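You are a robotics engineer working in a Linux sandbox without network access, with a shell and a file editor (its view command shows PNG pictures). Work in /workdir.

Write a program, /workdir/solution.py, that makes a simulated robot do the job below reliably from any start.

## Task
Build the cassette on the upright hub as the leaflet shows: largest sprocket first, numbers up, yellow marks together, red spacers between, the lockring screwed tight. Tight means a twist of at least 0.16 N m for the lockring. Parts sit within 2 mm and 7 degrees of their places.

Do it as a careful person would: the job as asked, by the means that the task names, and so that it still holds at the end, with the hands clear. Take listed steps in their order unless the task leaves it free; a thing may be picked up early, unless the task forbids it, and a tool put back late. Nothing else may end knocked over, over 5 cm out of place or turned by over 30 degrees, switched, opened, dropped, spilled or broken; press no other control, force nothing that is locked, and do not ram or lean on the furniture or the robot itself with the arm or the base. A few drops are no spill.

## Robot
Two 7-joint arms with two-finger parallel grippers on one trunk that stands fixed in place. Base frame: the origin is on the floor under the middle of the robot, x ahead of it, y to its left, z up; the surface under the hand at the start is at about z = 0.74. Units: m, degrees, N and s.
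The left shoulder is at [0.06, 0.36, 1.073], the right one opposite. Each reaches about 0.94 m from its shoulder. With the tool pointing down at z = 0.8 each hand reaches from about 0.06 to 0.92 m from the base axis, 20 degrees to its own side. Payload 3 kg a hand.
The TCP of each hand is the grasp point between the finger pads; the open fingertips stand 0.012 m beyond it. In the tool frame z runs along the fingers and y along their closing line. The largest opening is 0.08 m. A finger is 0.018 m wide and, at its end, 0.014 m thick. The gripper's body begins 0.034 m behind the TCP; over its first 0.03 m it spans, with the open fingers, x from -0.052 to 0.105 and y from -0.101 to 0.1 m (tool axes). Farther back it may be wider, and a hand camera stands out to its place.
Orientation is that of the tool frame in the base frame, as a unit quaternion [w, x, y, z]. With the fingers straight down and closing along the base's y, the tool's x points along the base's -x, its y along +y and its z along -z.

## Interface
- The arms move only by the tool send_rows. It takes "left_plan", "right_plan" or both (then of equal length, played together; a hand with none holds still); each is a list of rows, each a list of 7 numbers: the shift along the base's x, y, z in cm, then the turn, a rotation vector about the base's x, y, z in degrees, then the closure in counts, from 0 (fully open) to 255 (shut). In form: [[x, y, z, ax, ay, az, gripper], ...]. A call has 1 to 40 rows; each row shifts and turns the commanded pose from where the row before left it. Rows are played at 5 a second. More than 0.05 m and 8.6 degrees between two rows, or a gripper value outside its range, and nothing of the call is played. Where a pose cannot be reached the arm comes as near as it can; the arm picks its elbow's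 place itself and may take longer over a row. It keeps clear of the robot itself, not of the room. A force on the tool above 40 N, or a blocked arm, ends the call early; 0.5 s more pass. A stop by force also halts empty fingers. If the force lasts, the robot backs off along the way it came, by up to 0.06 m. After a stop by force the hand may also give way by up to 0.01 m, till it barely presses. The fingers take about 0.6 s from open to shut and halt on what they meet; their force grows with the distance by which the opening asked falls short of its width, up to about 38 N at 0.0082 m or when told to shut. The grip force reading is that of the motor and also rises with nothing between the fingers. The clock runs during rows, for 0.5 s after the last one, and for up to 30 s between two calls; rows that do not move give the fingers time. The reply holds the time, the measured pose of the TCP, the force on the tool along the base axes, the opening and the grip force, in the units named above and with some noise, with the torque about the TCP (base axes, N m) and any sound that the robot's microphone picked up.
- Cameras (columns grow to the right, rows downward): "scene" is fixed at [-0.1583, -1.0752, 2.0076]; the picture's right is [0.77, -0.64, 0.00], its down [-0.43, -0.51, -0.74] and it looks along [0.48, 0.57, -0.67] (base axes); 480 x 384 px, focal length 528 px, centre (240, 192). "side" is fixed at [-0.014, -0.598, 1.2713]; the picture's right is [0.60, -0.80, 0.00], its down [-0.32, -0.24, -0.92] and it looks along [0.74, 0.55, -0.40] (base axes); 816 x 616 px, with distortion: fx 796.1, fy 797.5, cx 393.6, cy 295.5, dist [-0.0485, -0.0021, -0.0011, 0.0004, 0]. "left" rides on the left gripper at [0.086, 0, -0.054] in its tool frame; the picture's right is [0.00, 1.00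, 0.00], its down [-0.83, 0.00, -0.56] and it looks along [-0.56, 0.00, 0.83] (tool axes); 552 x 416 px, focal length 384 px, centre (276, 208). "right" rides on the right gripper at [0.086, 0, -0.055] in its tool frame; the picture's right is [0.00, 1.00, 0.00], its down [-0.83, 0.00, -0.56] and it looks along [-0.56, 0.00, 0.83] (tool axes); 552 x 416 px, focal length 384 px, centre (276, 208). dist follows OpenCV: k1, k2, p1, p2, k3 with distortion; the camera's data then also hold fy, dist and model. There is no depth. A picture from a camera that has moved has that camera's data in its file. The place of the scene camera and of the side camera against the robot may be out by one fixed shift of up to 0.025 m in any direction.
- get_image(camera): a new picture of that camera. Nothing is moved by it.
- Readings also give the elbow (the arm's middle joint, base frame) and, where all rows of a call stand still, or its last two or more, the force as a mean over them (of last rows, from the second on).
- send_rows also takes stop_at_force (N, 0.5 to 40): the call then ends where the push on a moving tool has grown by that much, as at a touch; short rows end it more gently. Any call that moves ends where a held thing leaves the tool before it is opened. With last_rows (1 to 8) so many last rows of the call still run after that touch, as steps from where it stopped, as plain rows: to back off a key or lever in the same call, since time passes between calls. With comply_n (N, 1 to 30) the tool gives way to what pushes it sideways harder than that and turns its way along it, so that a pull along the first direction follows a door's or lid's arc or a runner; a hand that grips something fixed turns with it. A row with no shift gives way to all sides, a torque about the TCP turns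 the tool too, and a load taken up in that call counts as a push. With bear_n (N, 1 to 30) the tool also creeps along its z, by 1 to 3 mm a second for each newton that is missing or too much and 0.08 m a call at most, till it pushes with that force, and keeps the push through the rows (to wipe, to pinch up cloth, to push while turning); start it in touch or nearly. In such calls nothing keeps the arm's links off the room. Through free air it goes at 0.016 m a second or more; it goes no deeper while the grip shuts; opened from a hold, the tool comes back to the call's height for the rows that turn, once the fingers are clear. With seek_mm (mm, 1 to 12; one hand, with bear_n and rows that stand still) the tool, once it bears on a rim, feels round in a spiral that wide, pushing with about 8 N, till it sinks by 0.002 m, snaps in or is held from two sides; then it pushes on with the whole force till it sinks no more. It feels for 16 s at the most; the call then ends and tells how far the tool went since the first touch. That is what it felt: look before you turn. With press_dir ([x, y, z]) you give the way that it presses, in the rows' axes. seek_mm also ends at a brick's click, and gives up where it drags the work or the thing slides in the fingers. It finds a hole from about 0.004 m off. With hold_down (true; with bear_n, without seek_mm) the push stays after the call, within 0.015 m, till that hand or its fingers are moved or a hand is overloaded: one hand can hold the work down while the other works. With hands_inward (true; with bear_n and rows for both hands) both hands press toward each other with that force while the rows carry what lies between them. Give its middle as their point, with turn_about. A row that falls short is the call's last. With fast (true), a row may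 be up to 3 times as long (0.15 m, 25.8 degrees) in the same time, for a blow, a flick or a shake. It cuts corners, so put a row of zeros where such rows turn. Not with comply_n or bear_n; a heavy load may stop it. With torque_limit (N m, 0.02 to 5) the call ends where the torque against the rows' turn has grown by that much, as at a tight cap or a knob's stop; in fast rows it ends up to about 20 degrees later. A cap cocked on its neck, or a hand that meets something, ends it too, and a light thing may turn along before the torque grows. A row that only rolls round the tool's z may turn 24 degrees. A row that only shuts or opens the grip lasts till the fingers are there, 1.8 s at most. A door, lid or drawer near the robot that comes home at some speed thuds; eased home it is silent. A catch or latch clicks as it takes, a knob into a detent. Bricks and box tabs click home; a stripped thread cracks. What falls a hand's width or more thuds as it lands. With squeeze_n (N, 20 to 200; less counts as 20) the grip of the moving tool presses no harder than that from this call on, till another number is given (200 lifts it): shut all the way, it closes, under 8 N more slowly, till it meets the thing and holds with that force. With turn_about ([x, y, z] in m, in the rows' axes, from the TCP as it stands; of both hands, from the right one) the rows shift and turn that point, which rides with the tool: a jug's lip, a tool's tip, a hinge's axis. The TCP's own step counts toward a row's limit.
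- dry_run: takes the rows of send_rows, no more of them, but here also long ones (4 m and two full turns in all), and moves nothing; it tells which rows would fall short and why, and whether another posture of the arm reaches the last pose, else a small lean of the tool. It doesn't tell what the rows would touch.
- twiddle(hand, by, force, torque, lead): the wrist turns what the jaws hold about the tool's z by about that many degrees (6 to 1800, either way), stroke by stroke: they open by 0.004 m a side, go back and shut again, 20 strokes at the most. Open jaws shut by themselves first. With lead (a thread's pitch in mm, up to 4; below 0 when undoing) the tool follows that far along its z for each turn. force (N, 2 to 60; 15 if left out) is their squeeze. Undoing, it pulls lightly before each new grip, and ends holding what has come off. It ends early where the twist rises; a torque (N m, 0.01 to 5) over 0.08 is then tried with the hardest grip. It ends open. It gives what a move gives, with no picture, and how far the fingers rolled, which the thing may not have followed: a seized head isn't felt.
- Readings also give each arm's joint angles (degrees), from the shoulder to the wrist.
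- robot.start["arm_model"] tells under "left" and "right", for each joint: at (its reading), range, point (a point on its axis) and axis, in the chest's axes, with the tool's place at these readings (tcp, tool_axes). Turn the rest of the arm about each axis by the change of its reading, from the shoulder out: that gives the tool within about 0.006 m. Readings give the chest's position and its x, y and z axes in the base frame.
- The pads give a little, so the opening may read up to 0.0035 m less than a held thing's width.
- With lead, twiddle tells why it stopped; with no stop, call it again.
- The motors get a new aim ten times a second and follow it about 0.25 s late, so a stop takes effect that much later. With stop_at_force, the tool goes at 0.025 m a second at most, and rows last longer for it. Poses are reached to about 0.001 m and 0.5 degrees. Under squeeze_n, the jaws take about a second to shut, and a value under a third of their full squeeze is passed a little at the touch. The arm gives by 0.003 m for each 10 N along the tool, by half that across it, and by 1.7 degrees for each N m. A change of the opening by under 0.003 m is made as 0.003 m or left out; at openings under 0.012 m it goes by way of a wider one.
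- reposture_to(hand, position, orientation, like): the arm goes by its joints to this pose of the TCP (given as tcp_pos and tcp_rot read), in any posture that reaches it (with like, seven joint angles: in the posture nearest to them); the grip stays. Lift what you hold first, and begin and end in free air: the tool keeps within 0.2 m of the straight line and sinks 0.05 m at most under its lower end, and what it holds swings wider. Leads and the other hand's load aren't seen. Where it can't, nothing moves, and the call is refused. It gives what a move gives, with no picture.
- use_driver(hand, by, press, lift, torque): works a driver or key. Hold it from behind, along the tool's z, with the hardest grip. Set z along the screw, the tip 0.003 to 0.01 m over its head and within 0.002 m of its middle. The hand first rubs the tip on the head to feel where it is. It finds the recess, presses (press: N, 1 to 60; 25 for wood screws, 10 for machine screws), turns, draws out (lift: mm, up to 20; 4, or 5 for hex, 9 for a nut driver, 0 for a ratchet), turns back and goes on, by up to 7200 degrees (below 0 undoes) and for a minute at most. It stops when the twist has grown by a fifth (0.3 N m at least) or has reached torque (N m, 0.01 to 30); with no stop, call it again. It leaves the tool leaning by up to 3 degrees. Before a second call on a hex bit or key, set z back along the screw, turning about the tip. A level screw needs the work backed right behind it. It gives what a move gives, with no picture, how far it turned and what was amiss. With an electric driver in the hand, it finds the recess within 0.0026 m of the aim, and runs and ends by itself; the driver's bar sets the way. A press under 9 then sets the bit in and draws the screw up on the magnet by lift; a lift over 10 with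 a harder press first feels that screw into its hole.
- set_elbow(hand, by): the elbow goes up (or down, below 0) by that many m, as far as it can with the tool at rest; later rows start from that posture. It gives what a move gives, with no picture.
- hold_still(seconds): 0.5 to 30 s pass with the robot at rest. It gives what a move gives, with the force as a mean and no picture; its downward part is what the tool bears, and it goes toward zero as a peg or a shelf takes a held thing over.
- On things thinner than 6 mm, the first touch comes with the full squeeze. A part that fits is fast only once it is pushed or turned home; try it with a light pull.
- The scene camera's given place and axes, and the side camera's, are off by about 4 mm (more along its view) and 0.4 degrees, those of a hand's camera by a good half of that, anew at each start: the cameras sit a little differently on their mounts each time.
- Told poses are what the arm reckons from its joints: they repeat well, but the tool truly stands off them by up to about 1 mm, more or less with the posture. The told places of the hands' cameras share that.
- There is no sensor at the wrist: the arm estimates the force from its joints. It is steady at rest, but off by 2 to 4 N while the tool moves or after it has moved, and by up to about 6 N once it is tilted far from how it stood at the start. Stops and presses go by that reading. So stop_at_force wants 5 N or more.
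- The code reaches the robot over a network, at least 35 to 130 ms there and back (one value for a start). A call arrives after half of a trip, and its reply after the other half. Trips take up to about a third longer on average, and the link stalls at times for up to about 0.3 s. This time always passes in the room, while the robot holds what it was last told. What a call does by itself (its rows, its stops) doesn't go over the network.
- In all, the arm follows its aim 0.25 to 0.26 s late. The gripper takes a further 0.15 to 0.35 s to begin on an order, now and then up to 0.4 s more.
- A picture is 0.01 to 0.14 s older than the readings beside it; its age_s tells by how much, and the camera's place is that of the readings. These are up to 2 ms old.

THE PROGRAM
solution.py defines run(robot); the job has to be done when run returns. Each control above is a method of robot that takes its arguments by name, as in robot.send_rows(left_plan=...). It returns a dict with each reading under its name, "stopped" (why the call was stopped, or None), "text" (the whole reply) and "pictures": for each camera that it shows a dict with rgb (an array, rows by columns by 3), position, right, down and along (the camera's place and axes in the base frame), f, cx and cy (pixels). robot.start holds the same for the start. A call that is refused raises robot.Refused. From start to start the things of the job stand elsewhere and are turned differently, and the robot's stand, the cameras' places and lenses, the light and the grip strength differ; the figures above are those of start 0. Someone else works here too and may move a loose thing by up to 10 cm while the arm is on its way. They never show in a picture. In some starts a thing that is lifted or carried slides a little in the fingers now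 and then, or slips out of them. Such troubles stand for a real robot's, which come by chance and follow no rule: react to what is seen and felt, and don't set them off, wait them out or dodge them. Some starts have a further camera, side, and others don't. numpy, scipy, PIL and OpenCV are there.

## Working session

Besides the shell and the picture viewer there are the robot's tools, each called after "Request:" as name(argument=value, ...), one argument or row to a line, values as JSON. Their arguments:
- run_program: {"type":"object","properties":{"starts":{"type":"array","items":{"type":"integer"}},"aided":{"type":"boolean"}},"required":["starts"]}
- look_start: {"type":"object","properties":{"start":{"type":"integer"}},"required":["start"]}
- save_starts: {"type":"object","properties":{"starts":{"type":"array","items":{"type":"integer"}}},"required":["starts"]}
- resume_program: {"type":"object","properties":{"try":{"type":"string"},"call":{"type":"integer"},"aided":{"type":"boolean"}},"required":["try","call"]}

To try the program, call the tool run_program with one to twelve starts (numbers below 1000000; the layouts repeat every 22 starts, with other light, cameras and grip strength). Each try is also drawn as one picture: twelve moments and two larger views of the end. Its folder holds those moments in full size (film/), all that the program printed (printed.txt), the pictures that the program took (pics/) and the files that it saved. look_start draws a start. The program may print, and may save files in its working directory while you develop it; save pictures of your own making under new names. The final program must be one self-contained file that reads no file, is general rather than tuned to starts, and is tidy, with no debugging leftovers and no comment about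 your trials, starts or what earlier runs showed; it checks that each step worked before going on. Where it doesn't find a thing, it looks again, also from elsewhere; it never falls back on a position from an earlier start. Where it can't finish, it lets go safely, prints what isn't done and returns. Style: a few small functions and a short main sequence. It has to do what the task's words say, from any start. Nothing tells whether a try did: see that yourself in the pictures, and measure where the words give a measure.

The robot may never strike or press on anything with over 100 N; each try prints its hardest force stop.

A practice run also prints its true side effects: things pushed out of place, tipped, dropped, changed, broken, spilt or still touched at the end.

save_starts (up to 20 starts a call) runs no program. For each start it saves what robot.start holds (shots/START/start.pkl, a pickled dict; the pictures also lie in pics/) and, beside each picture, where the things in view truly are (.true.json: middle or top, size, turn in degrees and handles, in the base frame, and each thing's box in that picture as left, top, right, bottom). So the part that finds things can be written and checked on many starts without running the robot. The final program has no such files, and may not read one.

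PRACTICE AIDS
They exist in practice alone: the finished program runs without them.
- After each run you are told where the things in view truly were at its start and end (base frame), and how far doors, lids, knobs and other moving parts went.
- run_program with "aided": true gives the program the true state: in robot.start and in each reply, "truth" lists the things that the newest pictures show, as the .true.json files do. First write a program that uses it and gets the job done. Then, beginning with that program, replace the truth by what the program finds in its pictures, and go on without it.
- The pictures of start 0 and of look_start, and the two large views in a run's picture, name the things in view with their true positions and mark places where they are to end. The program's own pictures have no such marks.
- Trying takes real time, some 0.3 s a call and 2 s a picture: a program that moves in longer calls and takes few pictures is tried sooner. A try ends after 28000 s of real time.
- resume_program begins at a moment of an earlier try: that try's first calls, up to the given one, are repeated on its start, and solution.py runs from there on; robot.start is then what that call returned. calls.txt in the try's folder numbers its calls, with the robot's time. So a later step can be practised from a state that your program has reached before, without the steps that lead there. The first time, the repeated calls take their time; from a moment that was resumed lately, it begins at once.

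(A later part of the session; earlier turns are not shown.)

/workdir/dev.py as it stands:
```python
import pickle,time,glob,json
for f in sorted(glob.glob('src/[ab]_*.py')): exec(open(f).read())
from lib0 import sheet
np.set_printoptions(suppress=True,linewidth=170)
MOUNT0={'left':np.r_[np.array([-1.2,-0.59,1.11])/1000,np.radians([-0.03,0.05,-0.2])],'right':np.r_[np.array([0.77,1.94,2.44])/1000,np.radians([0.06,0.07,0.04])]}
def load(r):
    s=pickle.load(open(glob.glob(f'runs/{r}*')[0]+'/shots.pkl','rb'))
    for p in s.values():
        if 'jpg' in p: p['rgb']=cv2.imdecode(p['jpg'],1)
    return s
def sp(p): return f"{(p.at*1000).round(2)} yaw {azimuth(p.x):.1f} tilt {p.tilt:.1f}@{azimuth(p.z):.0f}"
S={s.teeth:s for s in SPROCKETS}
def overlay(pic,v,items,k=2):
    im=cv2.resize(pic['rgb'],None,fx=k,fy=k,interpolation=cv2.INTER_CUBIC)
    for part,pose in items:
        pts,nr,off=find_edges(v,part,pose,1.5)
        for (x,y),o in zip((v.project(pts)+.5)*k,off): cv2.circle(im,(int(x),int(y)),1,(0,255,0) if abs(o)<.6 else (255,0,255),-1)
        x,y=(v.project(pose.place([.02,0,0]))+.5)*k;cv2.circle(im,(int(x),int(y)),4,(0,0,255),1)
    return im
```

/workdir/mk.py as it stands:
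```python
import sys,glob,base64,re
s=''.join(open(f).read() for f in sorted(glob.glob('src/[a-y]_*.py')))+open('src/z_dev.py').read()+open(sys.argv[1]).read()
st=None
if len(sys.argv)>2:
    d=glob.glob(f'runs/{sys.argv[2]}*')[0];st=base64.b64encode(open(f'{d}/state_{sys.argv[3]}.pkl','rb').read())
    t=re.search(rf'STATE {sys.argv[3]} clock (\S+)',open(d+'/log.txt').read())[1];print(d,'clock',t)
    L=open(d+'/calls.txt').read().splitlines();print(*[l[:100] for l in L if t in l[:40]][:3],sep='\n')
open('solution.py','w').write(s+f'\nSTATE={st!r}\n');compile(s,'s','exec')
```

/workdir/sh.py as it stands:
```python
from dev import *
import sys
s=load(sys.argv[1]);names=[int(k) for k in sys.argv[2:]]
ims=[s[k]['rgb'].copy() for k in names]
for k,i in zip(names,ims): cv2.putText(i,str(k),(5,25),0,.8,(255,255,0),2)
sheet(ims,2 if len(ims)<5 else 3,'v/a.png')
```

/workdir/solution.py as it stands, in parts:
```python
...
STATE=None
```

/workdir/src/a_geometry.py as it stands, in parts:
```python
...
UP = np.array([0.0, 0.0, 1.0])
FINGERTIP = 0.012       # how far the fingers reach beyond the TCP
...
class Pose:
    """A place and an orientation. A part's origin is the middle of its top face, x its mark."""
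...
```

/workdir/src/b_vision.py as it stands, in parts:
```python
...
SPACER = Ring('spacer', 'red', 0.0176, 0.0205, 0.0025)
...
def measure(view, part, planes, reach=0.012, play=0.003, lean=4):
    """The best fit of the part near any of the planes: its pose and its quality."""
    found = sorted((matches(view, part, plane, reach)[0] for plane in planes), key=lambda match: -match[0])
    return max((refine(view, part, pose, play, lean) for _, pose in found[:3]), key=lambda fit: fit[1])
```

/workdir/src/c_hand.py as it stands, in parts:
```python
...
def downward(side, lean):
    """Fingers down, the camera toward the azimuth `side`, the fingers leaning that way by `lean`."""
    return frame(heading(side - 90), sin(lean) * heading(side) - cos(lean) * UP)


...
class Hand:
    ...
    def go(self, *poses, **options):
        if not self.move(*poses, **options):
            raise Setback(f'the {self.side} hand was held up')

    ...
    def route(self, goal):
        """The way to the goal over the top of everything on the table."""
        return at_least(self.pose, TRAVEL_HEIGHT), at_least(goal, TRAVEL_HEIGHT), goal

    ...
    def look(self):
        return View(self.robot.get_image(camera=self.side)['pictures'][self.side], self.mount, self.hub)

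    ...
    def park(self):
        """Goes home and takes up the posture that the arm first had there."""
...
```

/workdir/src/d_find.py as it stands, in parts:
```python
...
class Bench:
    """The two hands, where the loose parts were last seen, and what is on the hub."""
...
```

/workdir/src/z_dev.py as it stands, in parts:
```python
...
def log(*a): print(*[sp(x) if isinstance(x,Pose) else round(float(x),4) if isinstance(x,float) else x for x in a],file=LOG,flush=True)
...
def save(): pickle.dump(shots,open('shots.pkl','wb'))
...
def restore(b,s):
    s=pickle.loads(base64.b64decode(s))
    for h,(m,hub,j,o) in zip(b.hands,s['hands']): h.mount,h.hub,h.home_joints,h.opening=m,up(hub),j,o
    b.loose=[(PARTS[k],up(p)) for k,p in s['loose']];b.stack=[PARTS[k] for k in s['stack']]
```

```bash
cd /workdir; cat runs/022_start4/log.txt | cut -c1-220; ls runs/022_start4 runs/022_start4/film
```

```text
[0][1][2][3][4][5][6][7]sprocket 28 [830.18 265.14 783.2 ] yaw -160.5 tilt 0.3@144 1.0
sprocket 22 [824.96 105.48 783.67] yaw -160.3 tilt 0.2@166 1.0
sprocket 18 [702.84 191.35 783.17] yaw 163.2 tilt 0.2@136 1.0
sprocket 12 [707.25 297.19 784.35] yaw 179.4 tilt 0.6@148 1.0
sprocket 14 [698.97  78.98 783.13] yaw 146.9 tilt 0.2@-135 1.0
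sprocket 26 [ 841.73 -391.04  779.32] yaw -179.5 tilt 0.3@150 1.0
sprocket 24 [ 822.56 -232.54  778.97] yaw 178.8 tilt 0.3@136 1.0
sprocket 20 [ 694.03 -258.16  778.79] yaw 155.1 tilt 0.4@153 1.0
sprocket 16 [ 716.53 -396.18  778.81] yaw 155.4 tilt 0.2@114 1.0
spacer [ 614.92 -375.82  780.7 ] yaw -0.0 tilt 0.7@123 1.0
spacer [600.85  69.72 779.66] yaw 0.0 tilt 0.7@143 1.0
spacer [ 607.06 -302.4   781.11] yaw 0.0 tilt 0.6@-161 0.9917
spacer [ 597.16 -227.81  779.38] yaw -0.0 tilt 0.6@-112 0.9833
spacer [605.57 219.74 784.61] yaw -0.0 tilt 0.6@68 0.975
spacer [608.72 293.76 784.61] yaw -0.0 tilt 1.0@-123 0.975
spacer [604.5  144.74 786.05] yaw -0.0 tilt 1.4@140 0.9667
spacer [ 624.86 -450.66  780.99] yaw -0.0 tilt 0.6@119 0.95
lockring [582.27 -87.91 748.43] yaw -0.0 tilt 2.0@-92 0.95
[8][9][10][11][12][13][14][15][16]calibrate left 9 [-0.64 -0.34  5.95] [ 0.02  0.06 -0.42] [0.29 1.2 ] [700.55 191.94 777.12]
[17]axle [768.17 -64.21 902.57] 0.9667
[18]axle [768.59 -63.93 902.56] 0.9833
   MISS left [-1.76  0.15 -0.94] 1.823 [758.3 -68.7 979.5] [37.0, 63.8, -9.3, 33.5, -1.7, 77.2, -117.3]
[19]axle [768.21 -64.62 902.93] 0.9333
[20]axle [768.66 -64.2  903.29] 1.0
[21]axle [768.68 -64.32 903.53] 1.0
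groove -179.875 25.5 78.157585
groove 179.875 24.5 48.661892
groove -179.25 25.75 70.89297
groove -179.125 27.0 86.81338
groove -179.5 25.75 79.36092
hub [768.47 -64.22 903.35] yaw -179.5 tilt 0.0@0
[22][23][24][25][26][27][28][29][30]calibrate right 9 [0.79 0.59 3.95] [-0.14 -0.06 -0.95] [0.2  0.62] [ 713.57 -396.84  775.75]
[31]axle [767.4  -64.84 902.41] 0.9833
[32]axle [766.41 -65.79 902.34] 1.0
[33]axle [766.97 -65.59 902.62] 1.0
[34]axle [765.95 -65.83 903.03] 1.0
[35]axle [767.12 -64.95 903.13] 0.95
groove -179.125 25.5 54.262833
groove -179.375 24.5 57.482056
groove 178.5 26.25 111.17748
groove 179.0 27.25 116.75718
groove -178.75 24.75 63.124226
hub [766.73 -65.17 901.78] yaw -179.4 tilt 0.0@0
STATE 0 clock 173.3
===== sprocket 28 left
[36]inspect sprocket 28 [828.19 265.8  776.86] yaw -160.1 tilt 0.2@23 1.0
[37]inspect sprocket 28 [834.19 268.27 775.39] yaw -158.9 tilt 23.1@20 1.0
[62.0, 48.9, -25.7, 94.7, -121.8, 51.2, 70.2]
[38][39]  sight rel [-1.88 -0.96 11.67] yaw -0.1 tilt 0.5 -97 0.91 axle [-0.06 -0.12  0.01] 0.85 moved [1.04 0.92 0.04]
[40]  sight rel [-0.29  0.42  0.01] yaw -0.1 tilt 0.1 -24 0.92 axle [-0.01  0.1   0.01] 0.95 moved [ 0.97 -0.11 -0.66]
[41]  sight rel [-0.09  0.03 -5.55] yaw 0.4 tilt 0.4 164 0.92 axle [-0.09  0.24  0.01] 0.95 moved [-0.02 -0.16  0.06]
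  reached [ 0.17 -0.18 -5.55] release -0.0354
[42]SEAT sprocket 28 [-0.02 -0.04  0.4 ] yaw 0.2 tilt 0.4 -107 0.99
STATE 1 clock 240.4
===== spacer left
grip spacer side -14 lean 9.0
[43]take spacer [598.91  70.86 778.99] yaw -179.5 tilt 0.5@169 0.8583
  miss [ 0.4  -0.1   0.32]
  width 0.0374
[44]  sight rel [1.38 0.82 5.4 ] yaw 0.2 tilt 1.1 -31 0.64 axle [0.24 0.08 0.01] 0.97 moved [-1.64 -0.47 -1.37]
[45]  sight rel [-0.36 -0.58  1.34] yaw -0.2 tilt 0.4 -25 0.61 axle [ 0.15 -0.17  0.06] 0.98 moved [ 0.12  0.22 -0.04]
  reached [ 0.29  0.09 -5.73] release -0.0305
[46]SEAT spacer [-0.01 -0.22  0.47] yaw -0.0 tilt 1.3 32 0.88
STATE 2 clock 271.3
===== sprocket 26 right
[47]inspect sprocket 26 [ 838.76 -391.2   775.37] yaw -178.7 tilt 0.4@-177 1.0
[48]inspect sprocket 26 [ 845.91 -390.71  774.5 ] yaw -177.1 tilt 24.3@3 1.0
[43.1, 36.6, -12.8, 112.1, -141.5, 59.9, 77.2]
   MISS left [ 0.71 -1.68 -0.18] 0.1628 [ 763.7  -65.9 1017.6] [29.6, 50.4, 6.0, 53.9, -14.8, 62.9, -141.6]
[49][50]  sight rel [ 0.88 -0.82 14.04] yaw -0.3 tilt 0.4 -149 0.85 axle [ 0.19  0.18 -0.  ] 0.8 moved [-1.87  0.02  1.71]
[51]  sight rel [0.53 0.02 0.32] yaw 0.0 tilt 0.2 118 0.82 axle [ 0.2  -0.09  0.  ] 0.88 moved [0.36 0.11 0.06]
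   MISS right [0.73 0.21 4.75] 0.666 [714.8 -64.2 899.3] [42.9, 38.7, -12.5, 111.4, -141.8, 61.3, 78.2]
   right t=328.6 [714.4 -65.1 877.9] F[-1.6, -3.7, 2.9] w0.0013 SEEK [-0.0003, -0.0009, -0.0214] stopped in row 5 (right hand): it sank and bears again, or is held from two sides
[52]  sight rel [  0.41  -0.14 -23.92] yaw 0.7 tilt 1.9 -68 0.92 axle [ 0.16 -0.15  0.  ] 0.88 moved [0.01 0.32 0.17]
  reached [ -0.37   0.19 -23.92] release -0.0166
[53]SEAT sprocket 26 [ 0.23 -0.32  0.22] yaw 0.7 tilt 0.4 -117 0.75
STATE 3 clock 345.8
===== spacer left
grip spacer side -14 lean 9.0
[54]take spacer [603.72 220.56 778.77] yaw -179.5 tilt 0.3@162 0.8583
  miss [-0.82  0.3   0.55]
  width 0.0372
[55]  sight rel [1.62 0.1  5.26] yaw 0.2 tilt 0.6 94 0.62 axle [ 0.34 -0.1   0.04] 1.0 moved [-1.6  -0.3  -1.87]
[56]  sight rel [ 0.9  -0.23  2.01] yaw -0.2 tilt 1.5 3 0.65 axle [ 0.43 -0.19  0.05] 1.0 moved [-0.46  0.03  0.95]
[57]  sight rel [-0.67 -0.43  2.02] yaw 0.3 tilt 0.1 -58 0.62 axle [0.04 0.04 0.05] 0.97 moved [ 0.36 -0.17  0.12]
[58]  sight rel [0.12 0.54 0.03] yaw 0.3 tilt 1.4 -167 0.62 axle [0.23 0.15 0.04] 0.98 moved [-0.08 -0.27 -1.09]
  reached [ 0.28  0.04 -5.44] release -0.0262
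[59]SEAT spacer [ 0.13 -0.36  0.  ] yaw -0.0 tilt 0.3 55 0.88
   MISS left [ 184.1 -423.2  -25.7] 59.6489 [ 764.1  -63.2 1024.3] [30.7, 63.8, 4.0, 27.0, -7.1, 81.2, -161.3]
STATE 4 clock 380.5
===== sprocket 24 right
[60]inspect sprocket 24 [ 818.87 -232.29  775.13] yaw 179.6 tilt 0.4@177 1.0
[61]inspect sprocket 24 [ 826.12 -232.43  774.03] yaw -178.9 tilt 26.3@1 1.0
[42.6, 36.9, -12.9, 111.5, -142.7, 59.3, 77.6]
[62][63]  sight rel [ 0.17  0.24 13.81] yaw 0.3 tilt 0.5 -144 0.81 axle [ 0.05 -0.   -0.  ] 0.8 moved [-0.55 -0.37  1.31]
[64]  sight rel [ 0.38 -0.26  0.58] yaw 0.3 tilt 0.4 -56 0.75 axle [-0.02  0.06  0.  ] 0.9 moved [0.28 0.18 0.23]
   MISS right [ 0.67 -0.49  4.67] 0.7631 [719.8 -65.1 899.5] [42.5, 39.1, -12.4, 110.5, -141.9, 60.8, 77.7]
   right t=436.6 [718.9 -64.7 882.9] F[-1.2, -3.5, 2.5] w0.0013 SEEK [-0.0007, 0.0001, -0.0168] stopped in row 5 (right hand): it sank and bears again, or is held from two sides
[65]  sight rel [  0.11   0.18 -20.1 ] yaw 0.4 tilt 1.9 5 0.85 axle [0.08 0.03 0.  ] 0.98 moved [-0.39 -0.14 -0.04]
  reached [ -0.21  -0.14 -20.1 ] release -0.0123
[66]SEAT sprocket 24 [-0.33 -0.23 -0.16] yaw 0.1 tilt 0.7 -70 0.76
STATE 5 clock 453.7
===== spacer left
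grip spacer side -14 lean 9.0
[67]take spacer [606.25 296.21 778.64] yaw -179.5 tilt 0.2@168 0.8417
  miss [0.06 0.45 0.07]
   MISS left [ 0.36  0.35 -1.63] 0.3488 [605.2 296.9 814.9] [8.7, 24.2, -1.5, 132.9, 5.6, 14.2, -191.6]
  width 0.038
   MISS left [-0.16  0.08  2.16] 0.1911 [766.9 -63.8 919.9] [29.5, 60.8, 4.0, 47.7, -6.9, 63.1, -159.6]
[68]  sight rel [2.23 0.19 7.07] yaw 0.3 tilt 10.4 -12 0.61 axle [ 0.3  -0.1   0.05] 1.0 moved [-2.71  0.02 -1.53]
[69]  sight rel [ 0.57 -0.38  1.4 ] yaw 0.0 tilt 1.7 -167 0.61 axle [ 0.66 -0.15 -0.02] 0.95 moved [-0.54 -0.22 -0.79]
[70]  sight rel [0.35 0.53 1.19] yaw -0.2 tilt 0.8 -3 0.57 axle [0.05 0.   0.  ] 0.88 moved [0.35 0.05 0.81]
  reached [ 0.32 -0.06 -5.43] release -0.0219
[71]SEAT spacer [ 0.02 -0.01  0.57] yaw -0.0 tilt 1.2 -21 0.9
STATE 6 clock 485.4
===== sprocket 22 left
[72]inspect sprocket 22 [809.4  114.96 777.02] yaw -159.8 tilt 0.2@34 1.0
[73]inspect sprocket 22 [816.88 117.55 775.35] yaw -159.5 tilt 28.8@23 1.0
   MISS left [-0.37 -0.63 -1.32] 0.5633 [814.6 116.1 831.5] [35.8, 56.0, -21.1, 79.1, -6.5, 28.4, -35.3]
[56.0, 49.5, -18.8, 91.1, -120.0, 54.4, 64.5]
[74][75]  sight rel [-2.09  0.05 10.12] yaw 0.8 tilt 0.5 -80 0.88 axle [ 0.26 -0.22  0.  ] 0.83 moved [ 1.56 -0.04 -1.05]
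[76]  sight rel [-0.55 -0.08  1.07] yaw -0.0 tilt 0.2 -23 0.9 axle [ 0.17 -0.11  0.01] 0.88 moved [ 0.27  0.16 -0.03]
   MISS left [ 0.85 -0.07  4.54] 1.0497 [724.6 -66.9 900.2] [55.6, 51.4, -18.7, 90.0, -121.5, 55.1, 67.0]
   left t=537.3 [723.8 -66.7 887.3] F[-1.7, -3.0, 5.1] w0.0013 SEEK [-0.0009, 0.0004, -0.0128] stopped in row 5 (left hand): it sank and bears again, or is held from two sides
[77]  sight rel [  0.28  -0.06 -15.03] yaw -0.5 tilt 1.2 32 0.9 axle [ 0.09 -0.08  0.01] 0.9 moved [-0.14 -0.1   0.31]
  reached [ -0.19   0.05 -15.03] release -0.008
[78]SEAT sprocket 22 [-0.04 -0.2  -0.06] yaw -0.7 tilt 0.6 -64 0.88
STATE 7 clock 553.2
===== spacer left
grip spacer side -14 lean 9.0
[79]take spacer [618.26 137.91 785.93] yaw -179.5 tilt 2.1@-2 0.05
runs/022_start4:
calls.txt
film
film.png
log.txt
pics
printed.txt
shots.pkl
solution.py
state_0.pkl
state_1.pkl
state_2.pkl
state_3.pkl
state_4.pkl
state_5.pkl
state_6.pkl
state_7.pkl

runs/022_start4/film:
00_0s.png
01_28s.png
02_57s.png
03_86s.png
04_117s.png
05_148s.png
06_198s.png
07_246s.png
08_308s.png
09_384s.png
10_473s.png
11_559s.png
```

View /workdir/runs/022_start4/film.png

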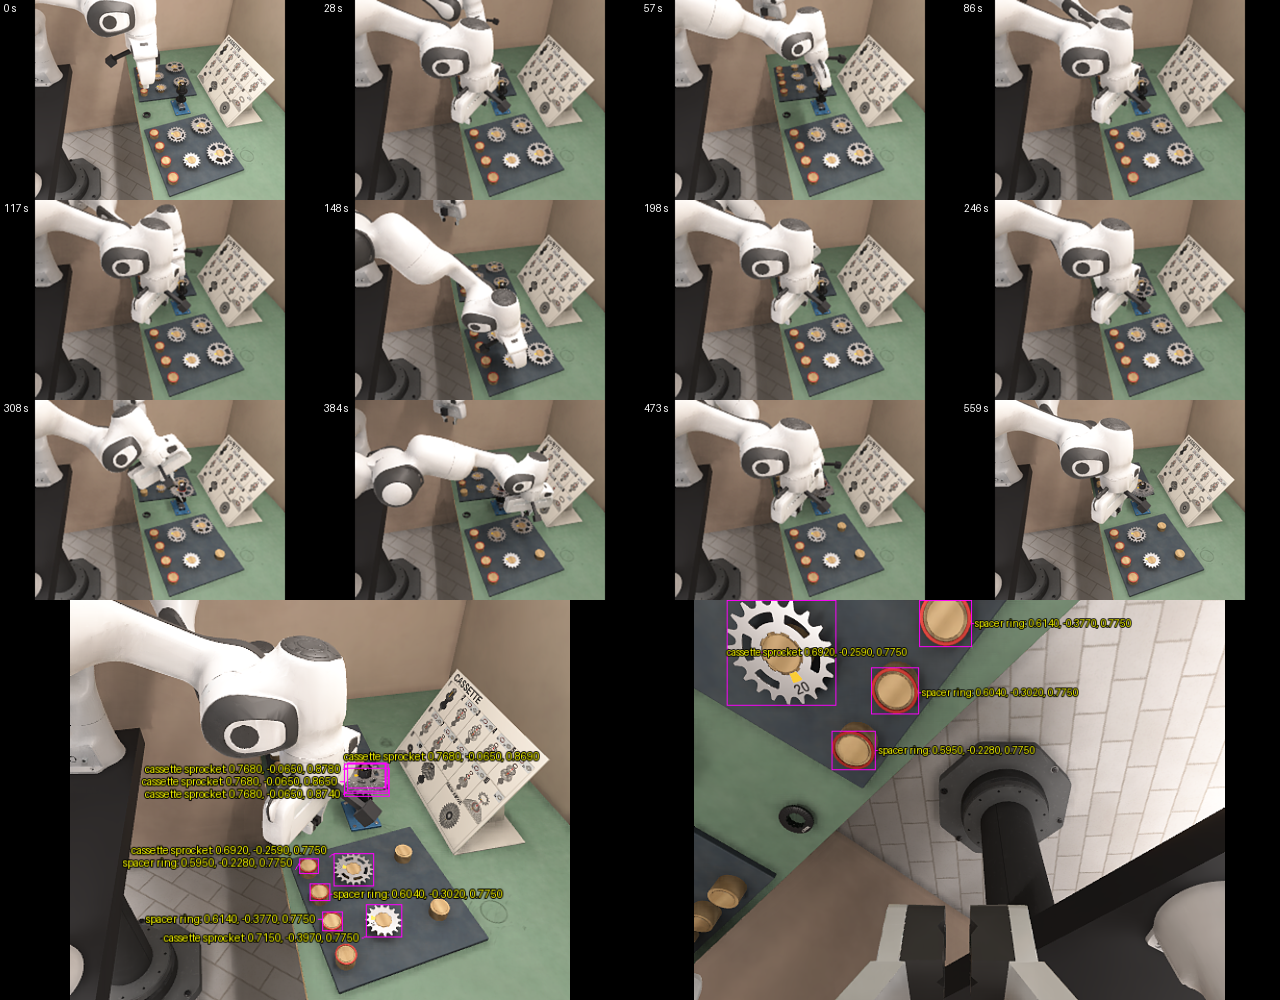

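```bash
cd /workdir; python sh.py 022_start4 43 54 67 72 73 79; grep -n "" runs/022_start4/calls.txt | sed -n 1,3p | cut -c1-300; grep -n " 46[0-9]\.\| 45[3-9]\." runs/022_start4/calls.txt | cut -c1-260 | head -30; cat runs/022_start4/printed.txt | tail -30
```

```text
1:1 4.4 s send_rows
2:2 8.7 s send_rows
3:3 8.8 s dry_run
357:357 453.7 s reposture_to
358:358 453.7 s dry_run
359:359 453.8 s dry_run
360:360 453.8 s dry_run
361:361 453.9 s dry_run
362:362 453.9 s dry_run
363:363 454.0 s dry_run
364:364 454.0 s dry_run
365:365 454.1 s dry_run
366:366 454.1 s dry_run
367:367 454.2 s dry_run
368:368 454.2 s dry_run
369:369 454.2 s dry_run
370:370 454.3 s dry_run
371:371 454.3 s dry_run
372:372 454.4 s dry_run
373:373 454.4 s dry_run
374:374 454.6 s dry_run
375:375 454.6 s dry_run
376:376 454.7 s dry_run
377:377 454.7 s dry_run
378:378 454.8 s dry_run
379:379 454.8 s dry_run
380:380 454.9 s dry_run
381:381 454.9 s dry_run
382:382 454.9 s dry_run
383:383 455.0 s dry_run
384:384 455.0 s dry_run
385:385 455.1 s dry_run
386:386 455.1 s dry_run
Traceback (most recent call last):
  File "solution.py", line 833, in run
    dump(b,len(b.stack));fit(b,part)
                         ~~~^^^^^^^^
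  File "solution.py", line 774, in fit
    put_on_across(bench, hand, part, take_across(hand, part, item[1], 0.004 if len(bench.stack) < 15 else 0.003))
                                     ~~~~~~~~~~~^^^^^^^^^^^^^^^^^^^^^^^^^^^^^^^^^^^^^^^^^^^^^^^^^^^^^^^^^^^^^^^^
  File "solution.py", line 652, in take_across
    raise Setback(f'{part.name} is not where it was')
<run_path>.Setback: spacer is not where it was
```

View /workdir/v/a.png

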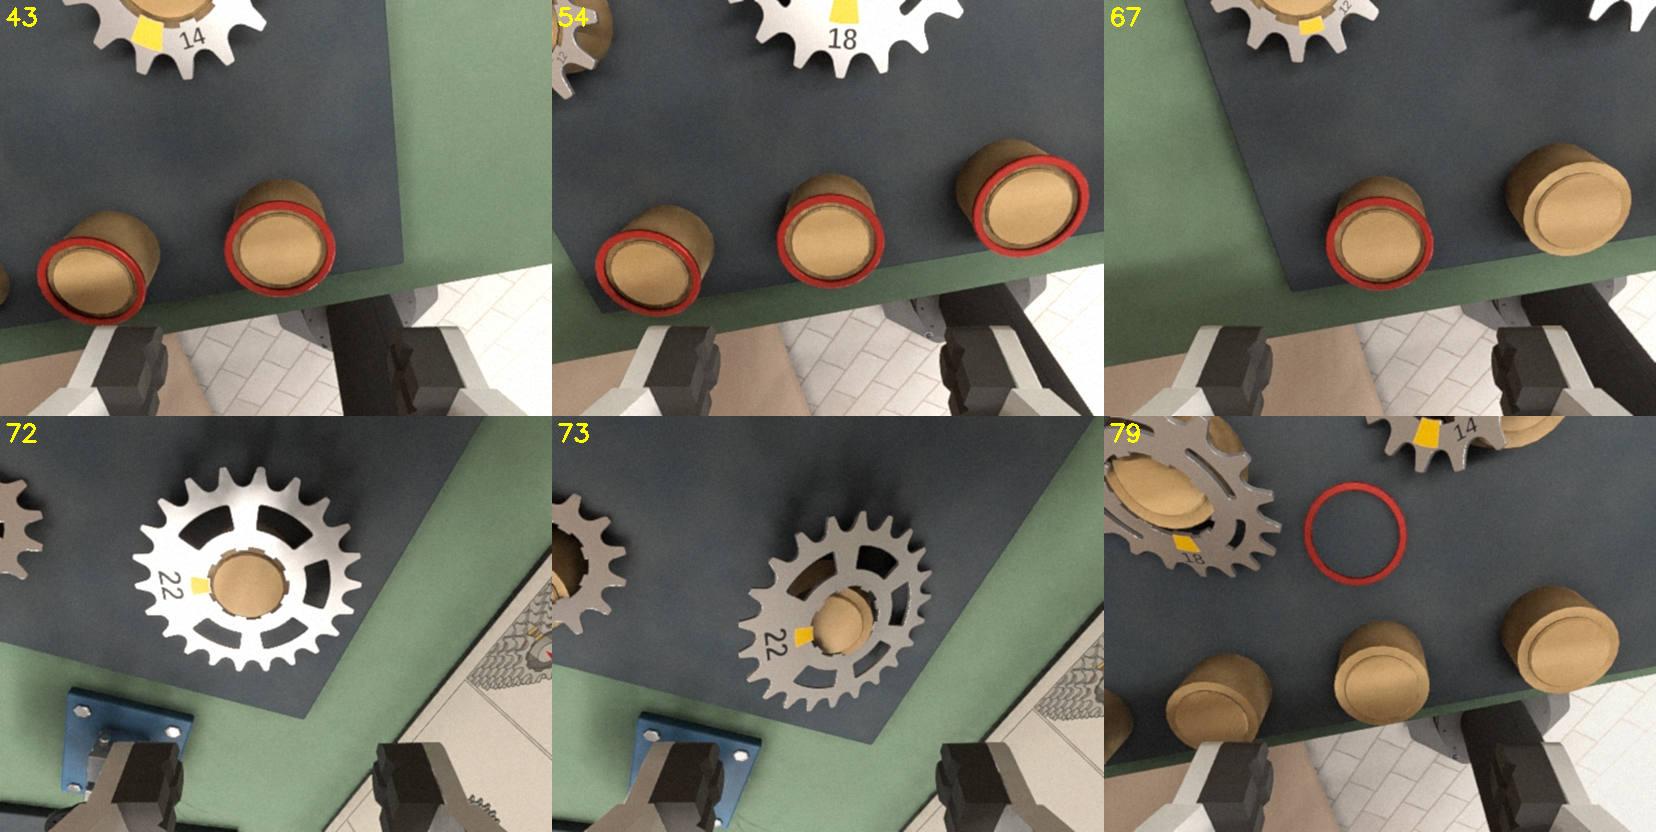

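```bash
cd /workdir; grep -h -A5 "^grip spacer" runs/022_start0/log.txt runs/021_start*/log.txt | grep -v "^--" | cut -c1-170 | head -70; sed -n '/^4[0-9][0-9] 4[67]/p' runs/022_start4/calls.txt | head -20; ls runs/022_start4/pics | head -5
```

```text
grip spacer side -14 lean 3.0
[48]take spacer [624.9  356.85 777.82] yaw -179.9 tilt 0.4@124 0.8083
  miss [-0.03  0.64  0.59]
  width 0.0395
[49]  sight rel [-0.11 -1.04  5.44] yaw -0.3 tilt 1.5 6 0.67 axle [-0.24  0.41  0.  ] 0.97 moved [ 0.45  0.02 -0.68]
[50]  sight rel [-0.91 -0.03  1.74] yaw 0.1 tilt 0.5 137 0.62 axle [0.15 0.4  0.04] 1.0 moved [-0.07  0.03 -0.07]
grip spacer side -14 lean 3.0
[60]take spacer [619.08 282.02 778.19] yaw -179.9 tilt 0.4@140 0.8667
  miss [0.89 0.37 0.22]
  width 0.0395
[61]  sight rel [-0.85  0.43  5.92] yaw -0.1 tilt 0.8 96 0.62 axle [0.35 0.46 0.02] 1.0 moved [ 0.93 -0.32 -1.18]
[62]  sight rel [-1.09 -0.3   1.01] yaw -0.2 tilt 1.1 -26 0.6 axle [ 0.57  0.1  -0.03] 1.0 moved [ 0.34  0.15 -0.37]
grip spacer side -14 lean 3.0
[74]take spacer [607.81 132.81 777.82] yaw -179.9 tilt 0.3@97 0.8083
  miss [-0.14  0.68  0.4 ]
  width 0.0395
[75]  sight rel [ 0.43 -0.33  5.45] yaw -0.1 tilt 1.4 -11 0.62 axle [-0.28  0.63  0.04] 1.0 moved [-0.16  0.03 -0.83]
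[76]  sight rel [-0.28  0.08  0.8 ] yaw 0.5 tilt 0.3 58 0.66 axle [0.25 0.33 0.02] 1.0 moved [ 0.13 -0.04 -0.78]
grip spacer side -14 lean 3.0
[85]take spacer [613.73 207.19 778.12] yaw -179.9 tilt 0.4@103 0.7667
  miss [-0.06 -0.    0.3 ]
  width 0.0395
[86]  sight rel [-0.62  0.16  5.23] yaw -0.0 tilt 1.4 -17 0.66 axle [ 0.2   0.43 -0.01] 1.0 moved [ 0.36 -0.07 -1.2 ]
[87]  sight rel [-0.54 -0.41  2.2 ] yaw 0.2 tilt 1.2 104 0.61 axle [0.44 0.19 0.01] 1.0 moved [ 0.08 -0.    0.08]
grip spacer side 6 lean 0.0
[98]take spacer [ 593.96 -249.08  777.36] yaw 179.7 tilt 0.9@157 0.8583
  miss [ 0.14 -0.72  0.04]
  width 0.0399
[99]  sight rel [0.06 0.96 5.84] yaw 0.2 tilt 1.1 34 0.75 axle [0.01 0.21 0.03] 1.0 moved [ 0.3  -1.38 -0.7 ]
[100]  sight rel [ 0.07 -0.5   1.96] yaw -0.1 tilt 0.6 -132 0.68 axle [-0.59  0.76  0.03] 1.0 moved [ 0.38 -0.2  -0.48]
grip spacer side 6 lean 0.0
[106]take spacer [ 594.23 -174.21  776.16] yaw 179.7 tilt 0.1@76 0.8333
  miss [ 0.37  0.31 -0.36]
  width 0.0399
[107]  sight rel [0.01 0.71 6.74] yaw 0.0 tilt 0.8 50 0.57 axle [ 0.07 -0.03  0.06] 1.0 moved [ 0.64 -0.96  0.05]
[108]  sight rel [-0.21  0.4   0.98] yaw -0.1 tilt 0.7 -73 0.65 axle [-0.02  0.32  0.05] 1.0 moved [ 0.42 -0.42 -0.29]
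grip spacer side 6 lean 0.0
[114]take spacer [ 593.16 -323.52  776.49] yaw 179.7 tilt 0.2@82 0.8167
  miss [0.34 0.52 0.81]
  width 0.0399
[115]  sight rel [-0.55  1.78  6.04] yaw -0.0 tilt 0.8 0 0.65 axle [ 0.11 -0.11 -0.01] 1.0 moved [ 0.64 -0.96 -0.23]
[116]  sight rel [-0.56  0.07  1.48] yaw 0.1 tilt 0.8 -108 0.67 axle [ 0.    0.24 -0.01] 1.0 moved [ 0.05 -0.37 -0.25]
grip spacer side 6 lean 0.0
[122]take spacer [ 592.61 -398.22  777.27] yaw 179.7 tilt 1.0@175 0.75
  miss [0.19 0.12 0.33]
  width 0.0395
[123]  sight rel [-0.14  1.39  5.4 ] yaw -0.2 tilt 1.3 29 0.62 axle [-0.1   0.18  0.07] 1.0 moved [ 0.61 -1.11 -1.5 ]
[124]  sight rel [ 0.94 -0.19  1.68] yaw -0.2 tilt 0.2 -85 0.74 axle [-0.12 -0.22  0.04] 0.98 moved [-0.34  0.38  0.54]
403 461.0 s send_rows
404 462.7 s send_rows
405 465.1 s send_rows
406 467.2 s send_rows
407 471.3 s send_rows
408 471.3 s get_image
409 472.6 s send_rows
410 472.6 s get_image
411 473.6 s send_rows
412 473.6 s get_image
413 475.3 s send_rows
414 477.1 s send_rows
415 479.6 s send_rows
000_left.json
000_left.png
000_right.json
000_right.png
000_scene.json
```

```bash
cd /workdir; cat > x4.py <<'EOF'
def run(robot):
  try:
    b=Bench(robot);restore(b,STATE)
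    for h in b.hands:h.park()
    hand=b.hands[0]
    sps=sorted([p for k,p in b.loose if k is SPACER and p.at[1]>0],key=lambda p:p.at[1])
    pose=Pose(sps[1].at,hand.hub.rot)
    g=Pose([0,0,0],downward(166,0))@Pose(UP*-FINGERTIP)
    hand.opening=.057
    hand.go(*hand.route(pose@g+UP*.05))
    pose,q=measure(hand.look(),SPACER,[pose],reach=.02);log(pose,q)
    pose=Pose([pose.at[0],pose.at[1],.7777],hand.hub.rot)
    for lean in (0,9,15):
      for depth in (.5,1,1.5,2,2.5,3,4,6,10):
        grip=Pose(-UP*.00125,downward(166,-lean))@Pose(UP*(depth/1000-.00125-FINGERTIP))
        goal=pose@grip
        hand.go(goal+UP*.004,goal,step=.004)
        out=[]
        for sq in (20,200):
            hand.grip(0,squeeze_n=sq);hand.grip(0);out+=[hand.width*1000,hand.reading['left_finger_force'],hand.reading['left_wrist_force']]
        if depth in(2,4):hand.look()
        log('lean',lean,'depth',depth,'miss',(hand.pose.at-goal.at)*1000,*out)
        hand.grip(.05)
    hand.go(hand.pose+UP*.05)
  finally: save()
EOF
python mk.py x4.py 022_start4 0
```

```text
runs/022_start4 clock 173.3
119 173.3 s send_rows
```

Request:
run_program(
  starts=[4],
)

```text
start 4: the program ran to its end; ended at 371 s after 173 calls; force stops 0; side effects: none; picture: runs/023_start4/film.png
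truly, at the start (base frame, m): cassette sprocket middle [0.827, 0.265, 0.775], turned -70.0 degrees; cassette sprocket middle [0.822, 0.105, 0.775], turned -70.0 degrees; cassette sprocket middle [0.703, 0.297, 0.775], turned -91.0 degrees; cassette sprocket middle [0.7, 0.191, 0.775], turned -107.0 degrees; cassette sprocket middle [0.697, 0.079, 0.775], turned -123.0 degrees; spacer ring middle [0.605, 0.295, 0.775], turned -92.0 degrees; spacer ring middle [0.603, 0.22, 0.775], turned -92.0 degrees; spacer ring middle [0.601, 0.145, 0.775], turned -92.0 degrees; spacer ring middle [0.598, 0.07, 0.775], turned -92.0 degrees; cassette sprocket middle [0.82, -0.233, 0.775], turned -91.0 degrees; cassette sprocket middle [0.84, -0.391, 0.775], turned -89.0 degrees; cassette sprocket middle [0.692, -0.259, 0.775], turned -115.0 degrees; cassette sprocket middle [0.715, -0.397, 0.775], turned -114.0 degrees; spacer ring middle [0.595, -0.228, 0.775], turned -83.0 degrees; spacer ring middle [0.604, -0.302, 0.775], turned -83.0 degrees; spacer ring middle [0.614, -0.377, 0.775], turned -83.0 degrees
truly, at the end (base frame, m): cassette sprocket middle [0.828, 0.266, 0.775], turned -71.0 degrees; cassette sprocket middle [0.823, 0.106, 0.775], turned -70.0 degrees; cassette sprocket middle [0.704, 0.298, 0.775], turned -91.0 degrees; cassette sprocket middle [0.701, 0.192, 0.775], turned -107.0 degrees; cassette sprocket middle [0.697, 0.08, 0.775], turned -123.0 degrees; spacer ring middle [0.606, 0.296, 0.775], turned -92.0 degrees; spacer ring middle [0.604, 0.22, 0.775], turned -92.0 degrees; spacer ring middle [0.606, 0.159, 0.767], turned -33.0 degrees; spacer ring middle [0.599, 0.071, 0.775], turned -92.0 degrees; cassette sprocket middle [0.82, -0.233, 0.775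], turned -91.0 degrees; cassette sprocket middle [0.84, -0.391, 0.775], turned -89.0 degrees; cassette sprocket middle [0.692, -0.259, 0.775], turned -115.0 degrees; cassette sprocket middle [0.715, -0.397, 0.775], turned -114.0 degrees; spacer ring middle [0.595, -0.228, 0.775], turned -83.0 degrees; spacer ring middle [0.604, -0.302, 0.775], turned -83.0 degrees; spacer ring middle [0.614, -0.377, 0.775], turned -83.0 degrees
```

```bash
cd /workdir; cat runs/023*/log.txt | cut -c1-200
```

```text
[0][601.61 145.58 779.14] yaw -179.5 tilt 0.8@-179 0.8167
lean 0 depth 0.5 miss [ 0.29 -0.68  0.2 ] 0.0 2.2 [-1.3, -1.2, 0.3] 0.0 2.1 [-1.3, -1.2, 0.4]
lean 0 depth 1 miss [ 0.39 -0.18 -0.3 ] 4.4 22.5 [-1.9, -1.7, -0.1] 4.2 36.0 [-1.9, -1.6, -0.1]
lean 0 depth 1.5 miss [-0.01 -0.08  0.3 ] 4.2 22.5 [-0.4, -1.0, 0.7] 4.0 36.0 [-0.4, -1.1, 0.7]
[1]lean 0 depth 2 miss [-0.11 -0.48  0.7 ] 3.2 22.2 [-1.7, -0.3, 3.8] 2.9 35.8 [-1.7, -0.2, 3.7]
lean 0 depth 2.5 miss [-0.01  0.02  0.1 ] 30.4 17.4 [-2.0, -2.8, 0.1] 30.4 35.6 [-1.5, -0.4, 0.1]
lean 0 depth 3 miss [ 0.09 -0.08 -0.4 ] 38.0 18.7 [-1.7, -1.1, 0.2] 38.0 35.3 [-1.8, -1.1, 0.2]
[2]lean 0 depth 4 miss [0.19 0.22 0.4 ] 38.0 18.8 [-1.3, -0.2, 0.8] 38.0 35.7 [-1.3, -0.6, 0.8]
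lean 0 depth 6 miss [ 0.39  0.12 -0.2 ] 38.0 18.4 [-0.2, -0.3, 0.2] 38.0 35.6 [-0.4, -0.7, 0.2]
lean 0 depth 10 miss [-0.51  0.22 -0.3 ] 38.2 18.9 [-0.7, -2.4, 1.0] 38.0 36.0 [-0.7, -1.2, 1.0]
lean 9 depth 0.5 miss [ 0.15 -0.11  0.66] 3.2 22.4 [-0.1, -0.7, 2.3] 2.9 36.0 [-0.2, -0.7, 2.4]
lean 9 depth 1 miss [ 0.32 -0.23  1.05] 3.2 22.6 [-1.5, -0.3, 2.8] 2.9 36.1 [-1.7, -0.4, 2.8]
lean 9 depth 1.5 miss [ 0.2  -0.05  1.84] 3.2 21.8 [-0.7, -0.8, 5.1] 2.9 35.7 [-2.8, -0.3, 5.9]
   MISS left [-0.02 -0.07 -1.96] 0.1365 [603.3 145.1 785.6] [18.4, 35.8, 3.0, 111.3, -0.8, 41.8, -171.7]
[3]lean 9 depth 2 miss [-0.02  0.03 -1.96] 38.0 18.2 [-0.8, -1.0, 0.4] 38.0 35.9 [-1.1, -1.2, 0.3]
lean 9 depth 2.5 miss [ 0.25 -0.29  2.33] 3.4 19.8 [-0.3, -0.8, 6.2] 2.9 36.3 [-0.6, -0.8, 6.3]
   MISS left [-0.47  0.2  -2.97] 0.2552 [602.7 145.4 783.6] [18.0, 36.0, 3.3, 111.2, -1.1, 42.0, -171.7]
lean 9 depth 3 miss [-0.47  0.1  -2.97] 38.0 18.0 [-1.0, -0.7, 0.0] 38.0 35.7 [-1.0, -1.1, -0.2]
[4]lean 9 depth 4 miss [ 0.08 -0.04  0.11] 38.0 18.7 [-0.1, -1.3, -0.5] 38.0 35.5 [-0.4, -1.4, -0.5]
lean 9 depth 6 miss [ 0.39  0.09 -0.01] 38.0 18.6 [-1.7, -1.6, 0.0] 38.0 35.5 [-1.6, -1.3, 0.2]
lean 9 depth 10 miss [-0.31  0.34  0.54] 38.2 18.4 [-1.2, -1.6, -0.6] 38.0 35.8 [-1.3, -0.9, -0.4]
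lean 15 depth 0.5 miss [1.08 0.39 1.73] 3.6 21.5 [1.1, -0.9, 3.4] 3.2 35.7 [-1.4, 0.0, 4.1]
   MISS left [-0.89 -0.14 -2.18] 0.086 [603.8 144.7 786.1] [17.1, 38.2, 4.3, 105.9, -1.0, 50.9, -171.9]
lean 15 depth 1 miss [-0.79  0.36 -1.88] 38.0 18.9 [-0.6, -1.2, -1.7] 38.0 36.0 [-0.6, -1.3, -1.6]
lean 15 depth 1.5 miss [ 0.93 -1.27  2.5 ] 3.2 22.0 [-1.9, -2.8, 5.5] 2.9 36.0 [-1.8, -2.8, 5.9]
   MISS left [-0.34  0.5  -2.82] 0.352 [604.1 145.4 784.5] [17.0, 38.6, 4.4, 105.5, -1.5, 51.2, -171.6]
[5]lean 15 depth 2 miss [-0.54  0.1  -2.82] 38.0 17.9 [-2.0, -4.4, -0.5] 38.0 35.5 [-2.2, -4.5, -0.6]
lean 15 depth 2.5 miss [ 1.28 -0.13  3.37] 3.4 22.5 [-2.3, -0.1, 8.2] 3.2 35.7 [-2.5, 0.0, 8.4]
   MISS left [-1.39 -0.56 -3.35] 0.1911 [602.8 144.4 783. ] [16.6, 38.7, 4.9, 105.6, -1.5, 50.9, -171.7]
lean 15 depth 3 miss [-1.39 -0.36 -3.35] 38.0 18.3 [-0.6, -0.4, -0.5] 38.0 35.6 [-0.4, -0.1, -0.5]
[6]lean 15 depth 4 miss [-0.14  0.08  0.32] 38.0 18.8 [-0.6, -2.4, 0.4] 38.0 35.2 [-0.2, 0.2, 0.5]
lean 15 depth 6 miss [ 0.06  0.16 -0.25] 38.0 18.3 [-0.1, -0.6, 0.6] 38.0 35.5 [-0.2, -0.8, 0.7]
lean 15 depth 10 miss [ 0.47 -0.08  0.31] 38.2 18.5 [-0.8, -1.2, 1.4] 38.0 35.5 [-0.8, -1.2, 1.3]
```

```bash
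cd /workdir; python sh.py 023 0 1 2 3 4 6
```

```text
(no output)
```

View /workdir/v/a.png

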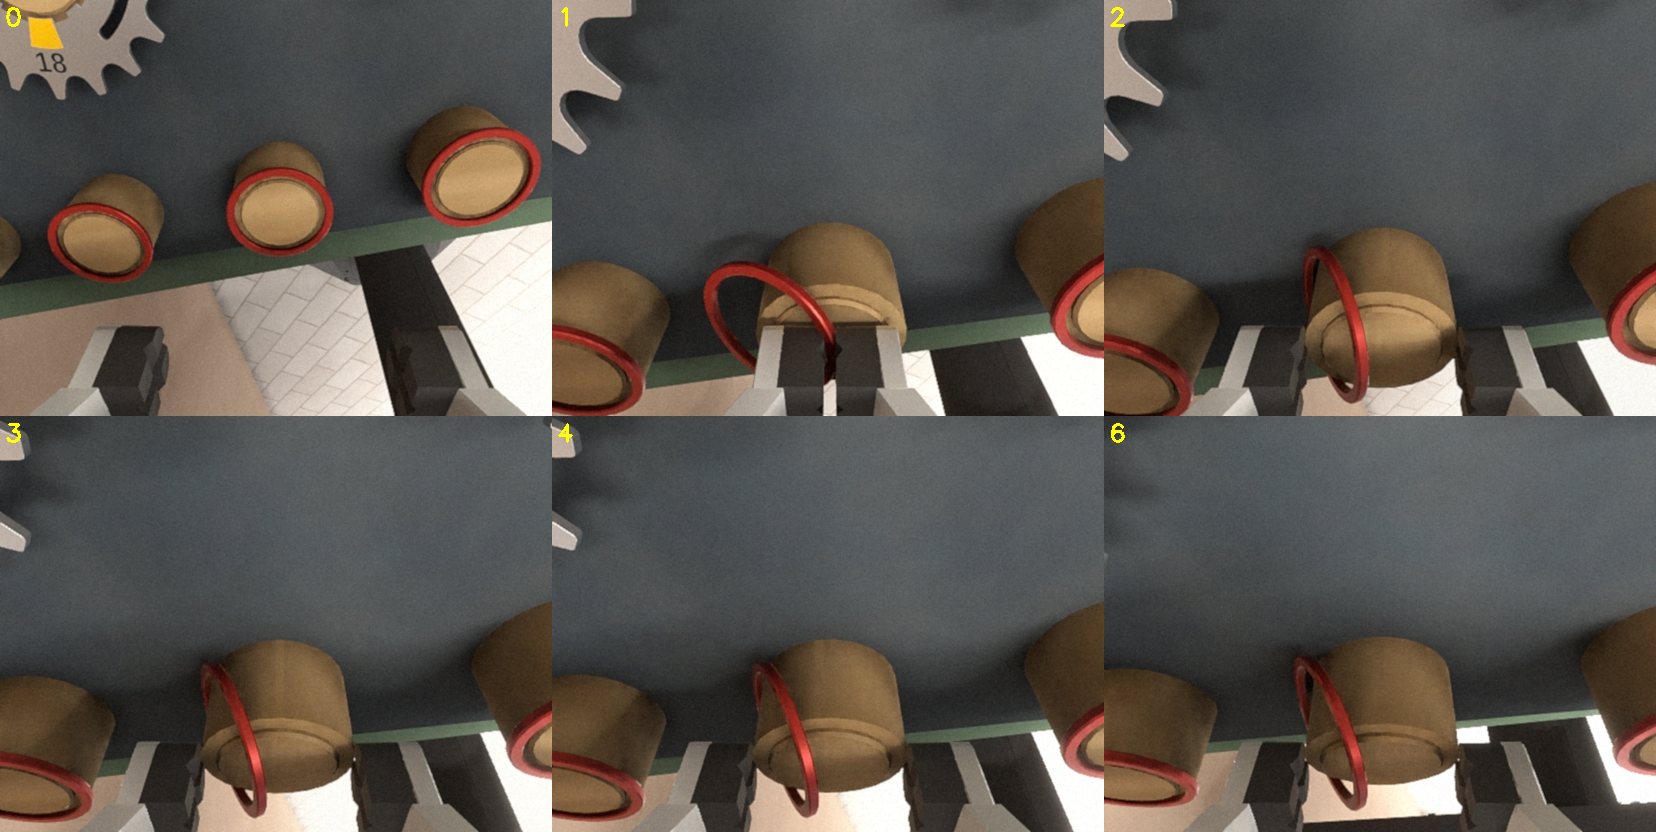

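```bash
cd /workdir; python sh.py 022_start0 119 121 123 127 128 129; python - <<'EOF'
import json,glob
d=json.load(open(glob.glob('shots/0/*/*side*.true.json')[0] if glob.glob('shots/0/*/*side*.true.json') else glob.glob('shots/0/*.true.json')[0]))
for t in (d if isinstance(d,list) else d['things']): print({k:v for k,v in t.items() if 'box' not in k})
EOF
```

```text
{'name': 'cassette sprocket', 'centre': [0.845, 0.318, 0.775], 'size': [0.119, 0.117, 0.002], 'yaw': -73.0, 'tilt': 0, 'foot_top_z': [0.774, 0.776]}
{'name': 'cassette sprocket', 'centre': [0.832, 0.158, 0.775], 'size': [0.095, 0.093, 0.002], 'yaw': -73.0, 'tilt': 0, 'foot_top_z': [0.774, 0.776]}
{'name': 'cassette sprocket', 'centre': [0.722, 0.355, 0.775], 'size': [0.055, 0.054, 0.002], 'yaw': -93.0, 'tilt': 0, 'foot_top_z': [0.774, 0.776]}
{'name': 'cassette sprocket', 'centre': [0.714, 0.25, 0.775], 'size': [0.079, 0.078, 0.002], 'yaw': -109.0, 'tilt': 0, 'foot_top_z': [0.774, 0.776]}
{'name': 'cassette sprocket', 'centre': [0.706, 0.138, 0.775], 'size': [0.063, 0.062, 0.002], 'yaw': -126.0, 'tilt': 0, 'foot_top_z': [0.774, 0.776]}
{'name': 'spacer ring', 'centre': [0.624, 0.357, 0.775], 'size': [0.041, 0.041, 0.003], 'yaw': -94.0, 'tilt': 0, 'foot_top_z': [0.774, 0.777]}
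{'name': 'spacer ring', 'centre': [0.618, 0.282, 0.775], 'size': [0.041, 0.041, 0.003], 'yaw': -94.0, 'tilt': 0, 'foot_top_z': [0.774, 0.777]}
{'name': 'spacer ring', 'centre': [0.613, 0.208, 0.775], 'size': [0.041, 0.041, 0.003], 'yaw': -94.0, 'tilt': 0, 'foot_top_z': [0.774, 0.777]}
{'name': 'spacer ring', 'centre': [0.607, 0.133, 0.775], 'size': [0.041, 0.041, 0.003], 'yaw': -94.0, 'tilt': 0, 'foot_top_z': [0.774, 0.777]}
{'name': 'cassette sprocket', 'centre': [0.817, -0.209, 0.775], 'size': [0.103, 0.101, 0.002], 'yaw': -99.0, 'tilt': 0, 'foot_top_z': [0.774, 0.776]}
{'name': 'cassette sprocket', 'centre': [0.816, -0.369, 0.775], 'size': [0.111, 0.109, 0.002], 'yaw': -97.0, 'tilt': 0, 'foot_top_z': [0.774, 0.776]}
{'name': 'cassette sprocket', 'centre': [0.686, -0.218, 0.775], 'size': [0.087, 0.085, 0.002], 'yaw': -122.0, 'tilt': 0, 'foot_top_z': [0.774, 0.776]}
{'name': 'cassette sprocket', 'centre': [0.691, -0.358, 0.775], 'size': [0.071, 0.07, 0.002], 'yaw': -122.0, 'tilt': 0, 'foot_top_z': [0.774, 0.776]}
{'name': 'spacer ring', 'centre': [0.595, -0.175, 0.775], 'size': [0.041, 0.041, 0.003], 'yaw': -90.0, 'tilt': 0, 'foot_top_z': [0.774, 0.777]}
{'name': 'spacer ring', 'centre': [0.594, -0.25, 0.775], 'size': [0.041, 0.041, 0.003], 'yaw': -90.0, 'tilt': 0, 'foot_top_z': [0.774, 0.777]}
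{'name': 'spacer ring', 'centre': [0.593, -0.325, 0.775], 'size': [0.041, 0.041, 0.003], 'yaw': -90.0, 'tilt': 0, 'foot_top_z': [0.774, 0.777]}
```

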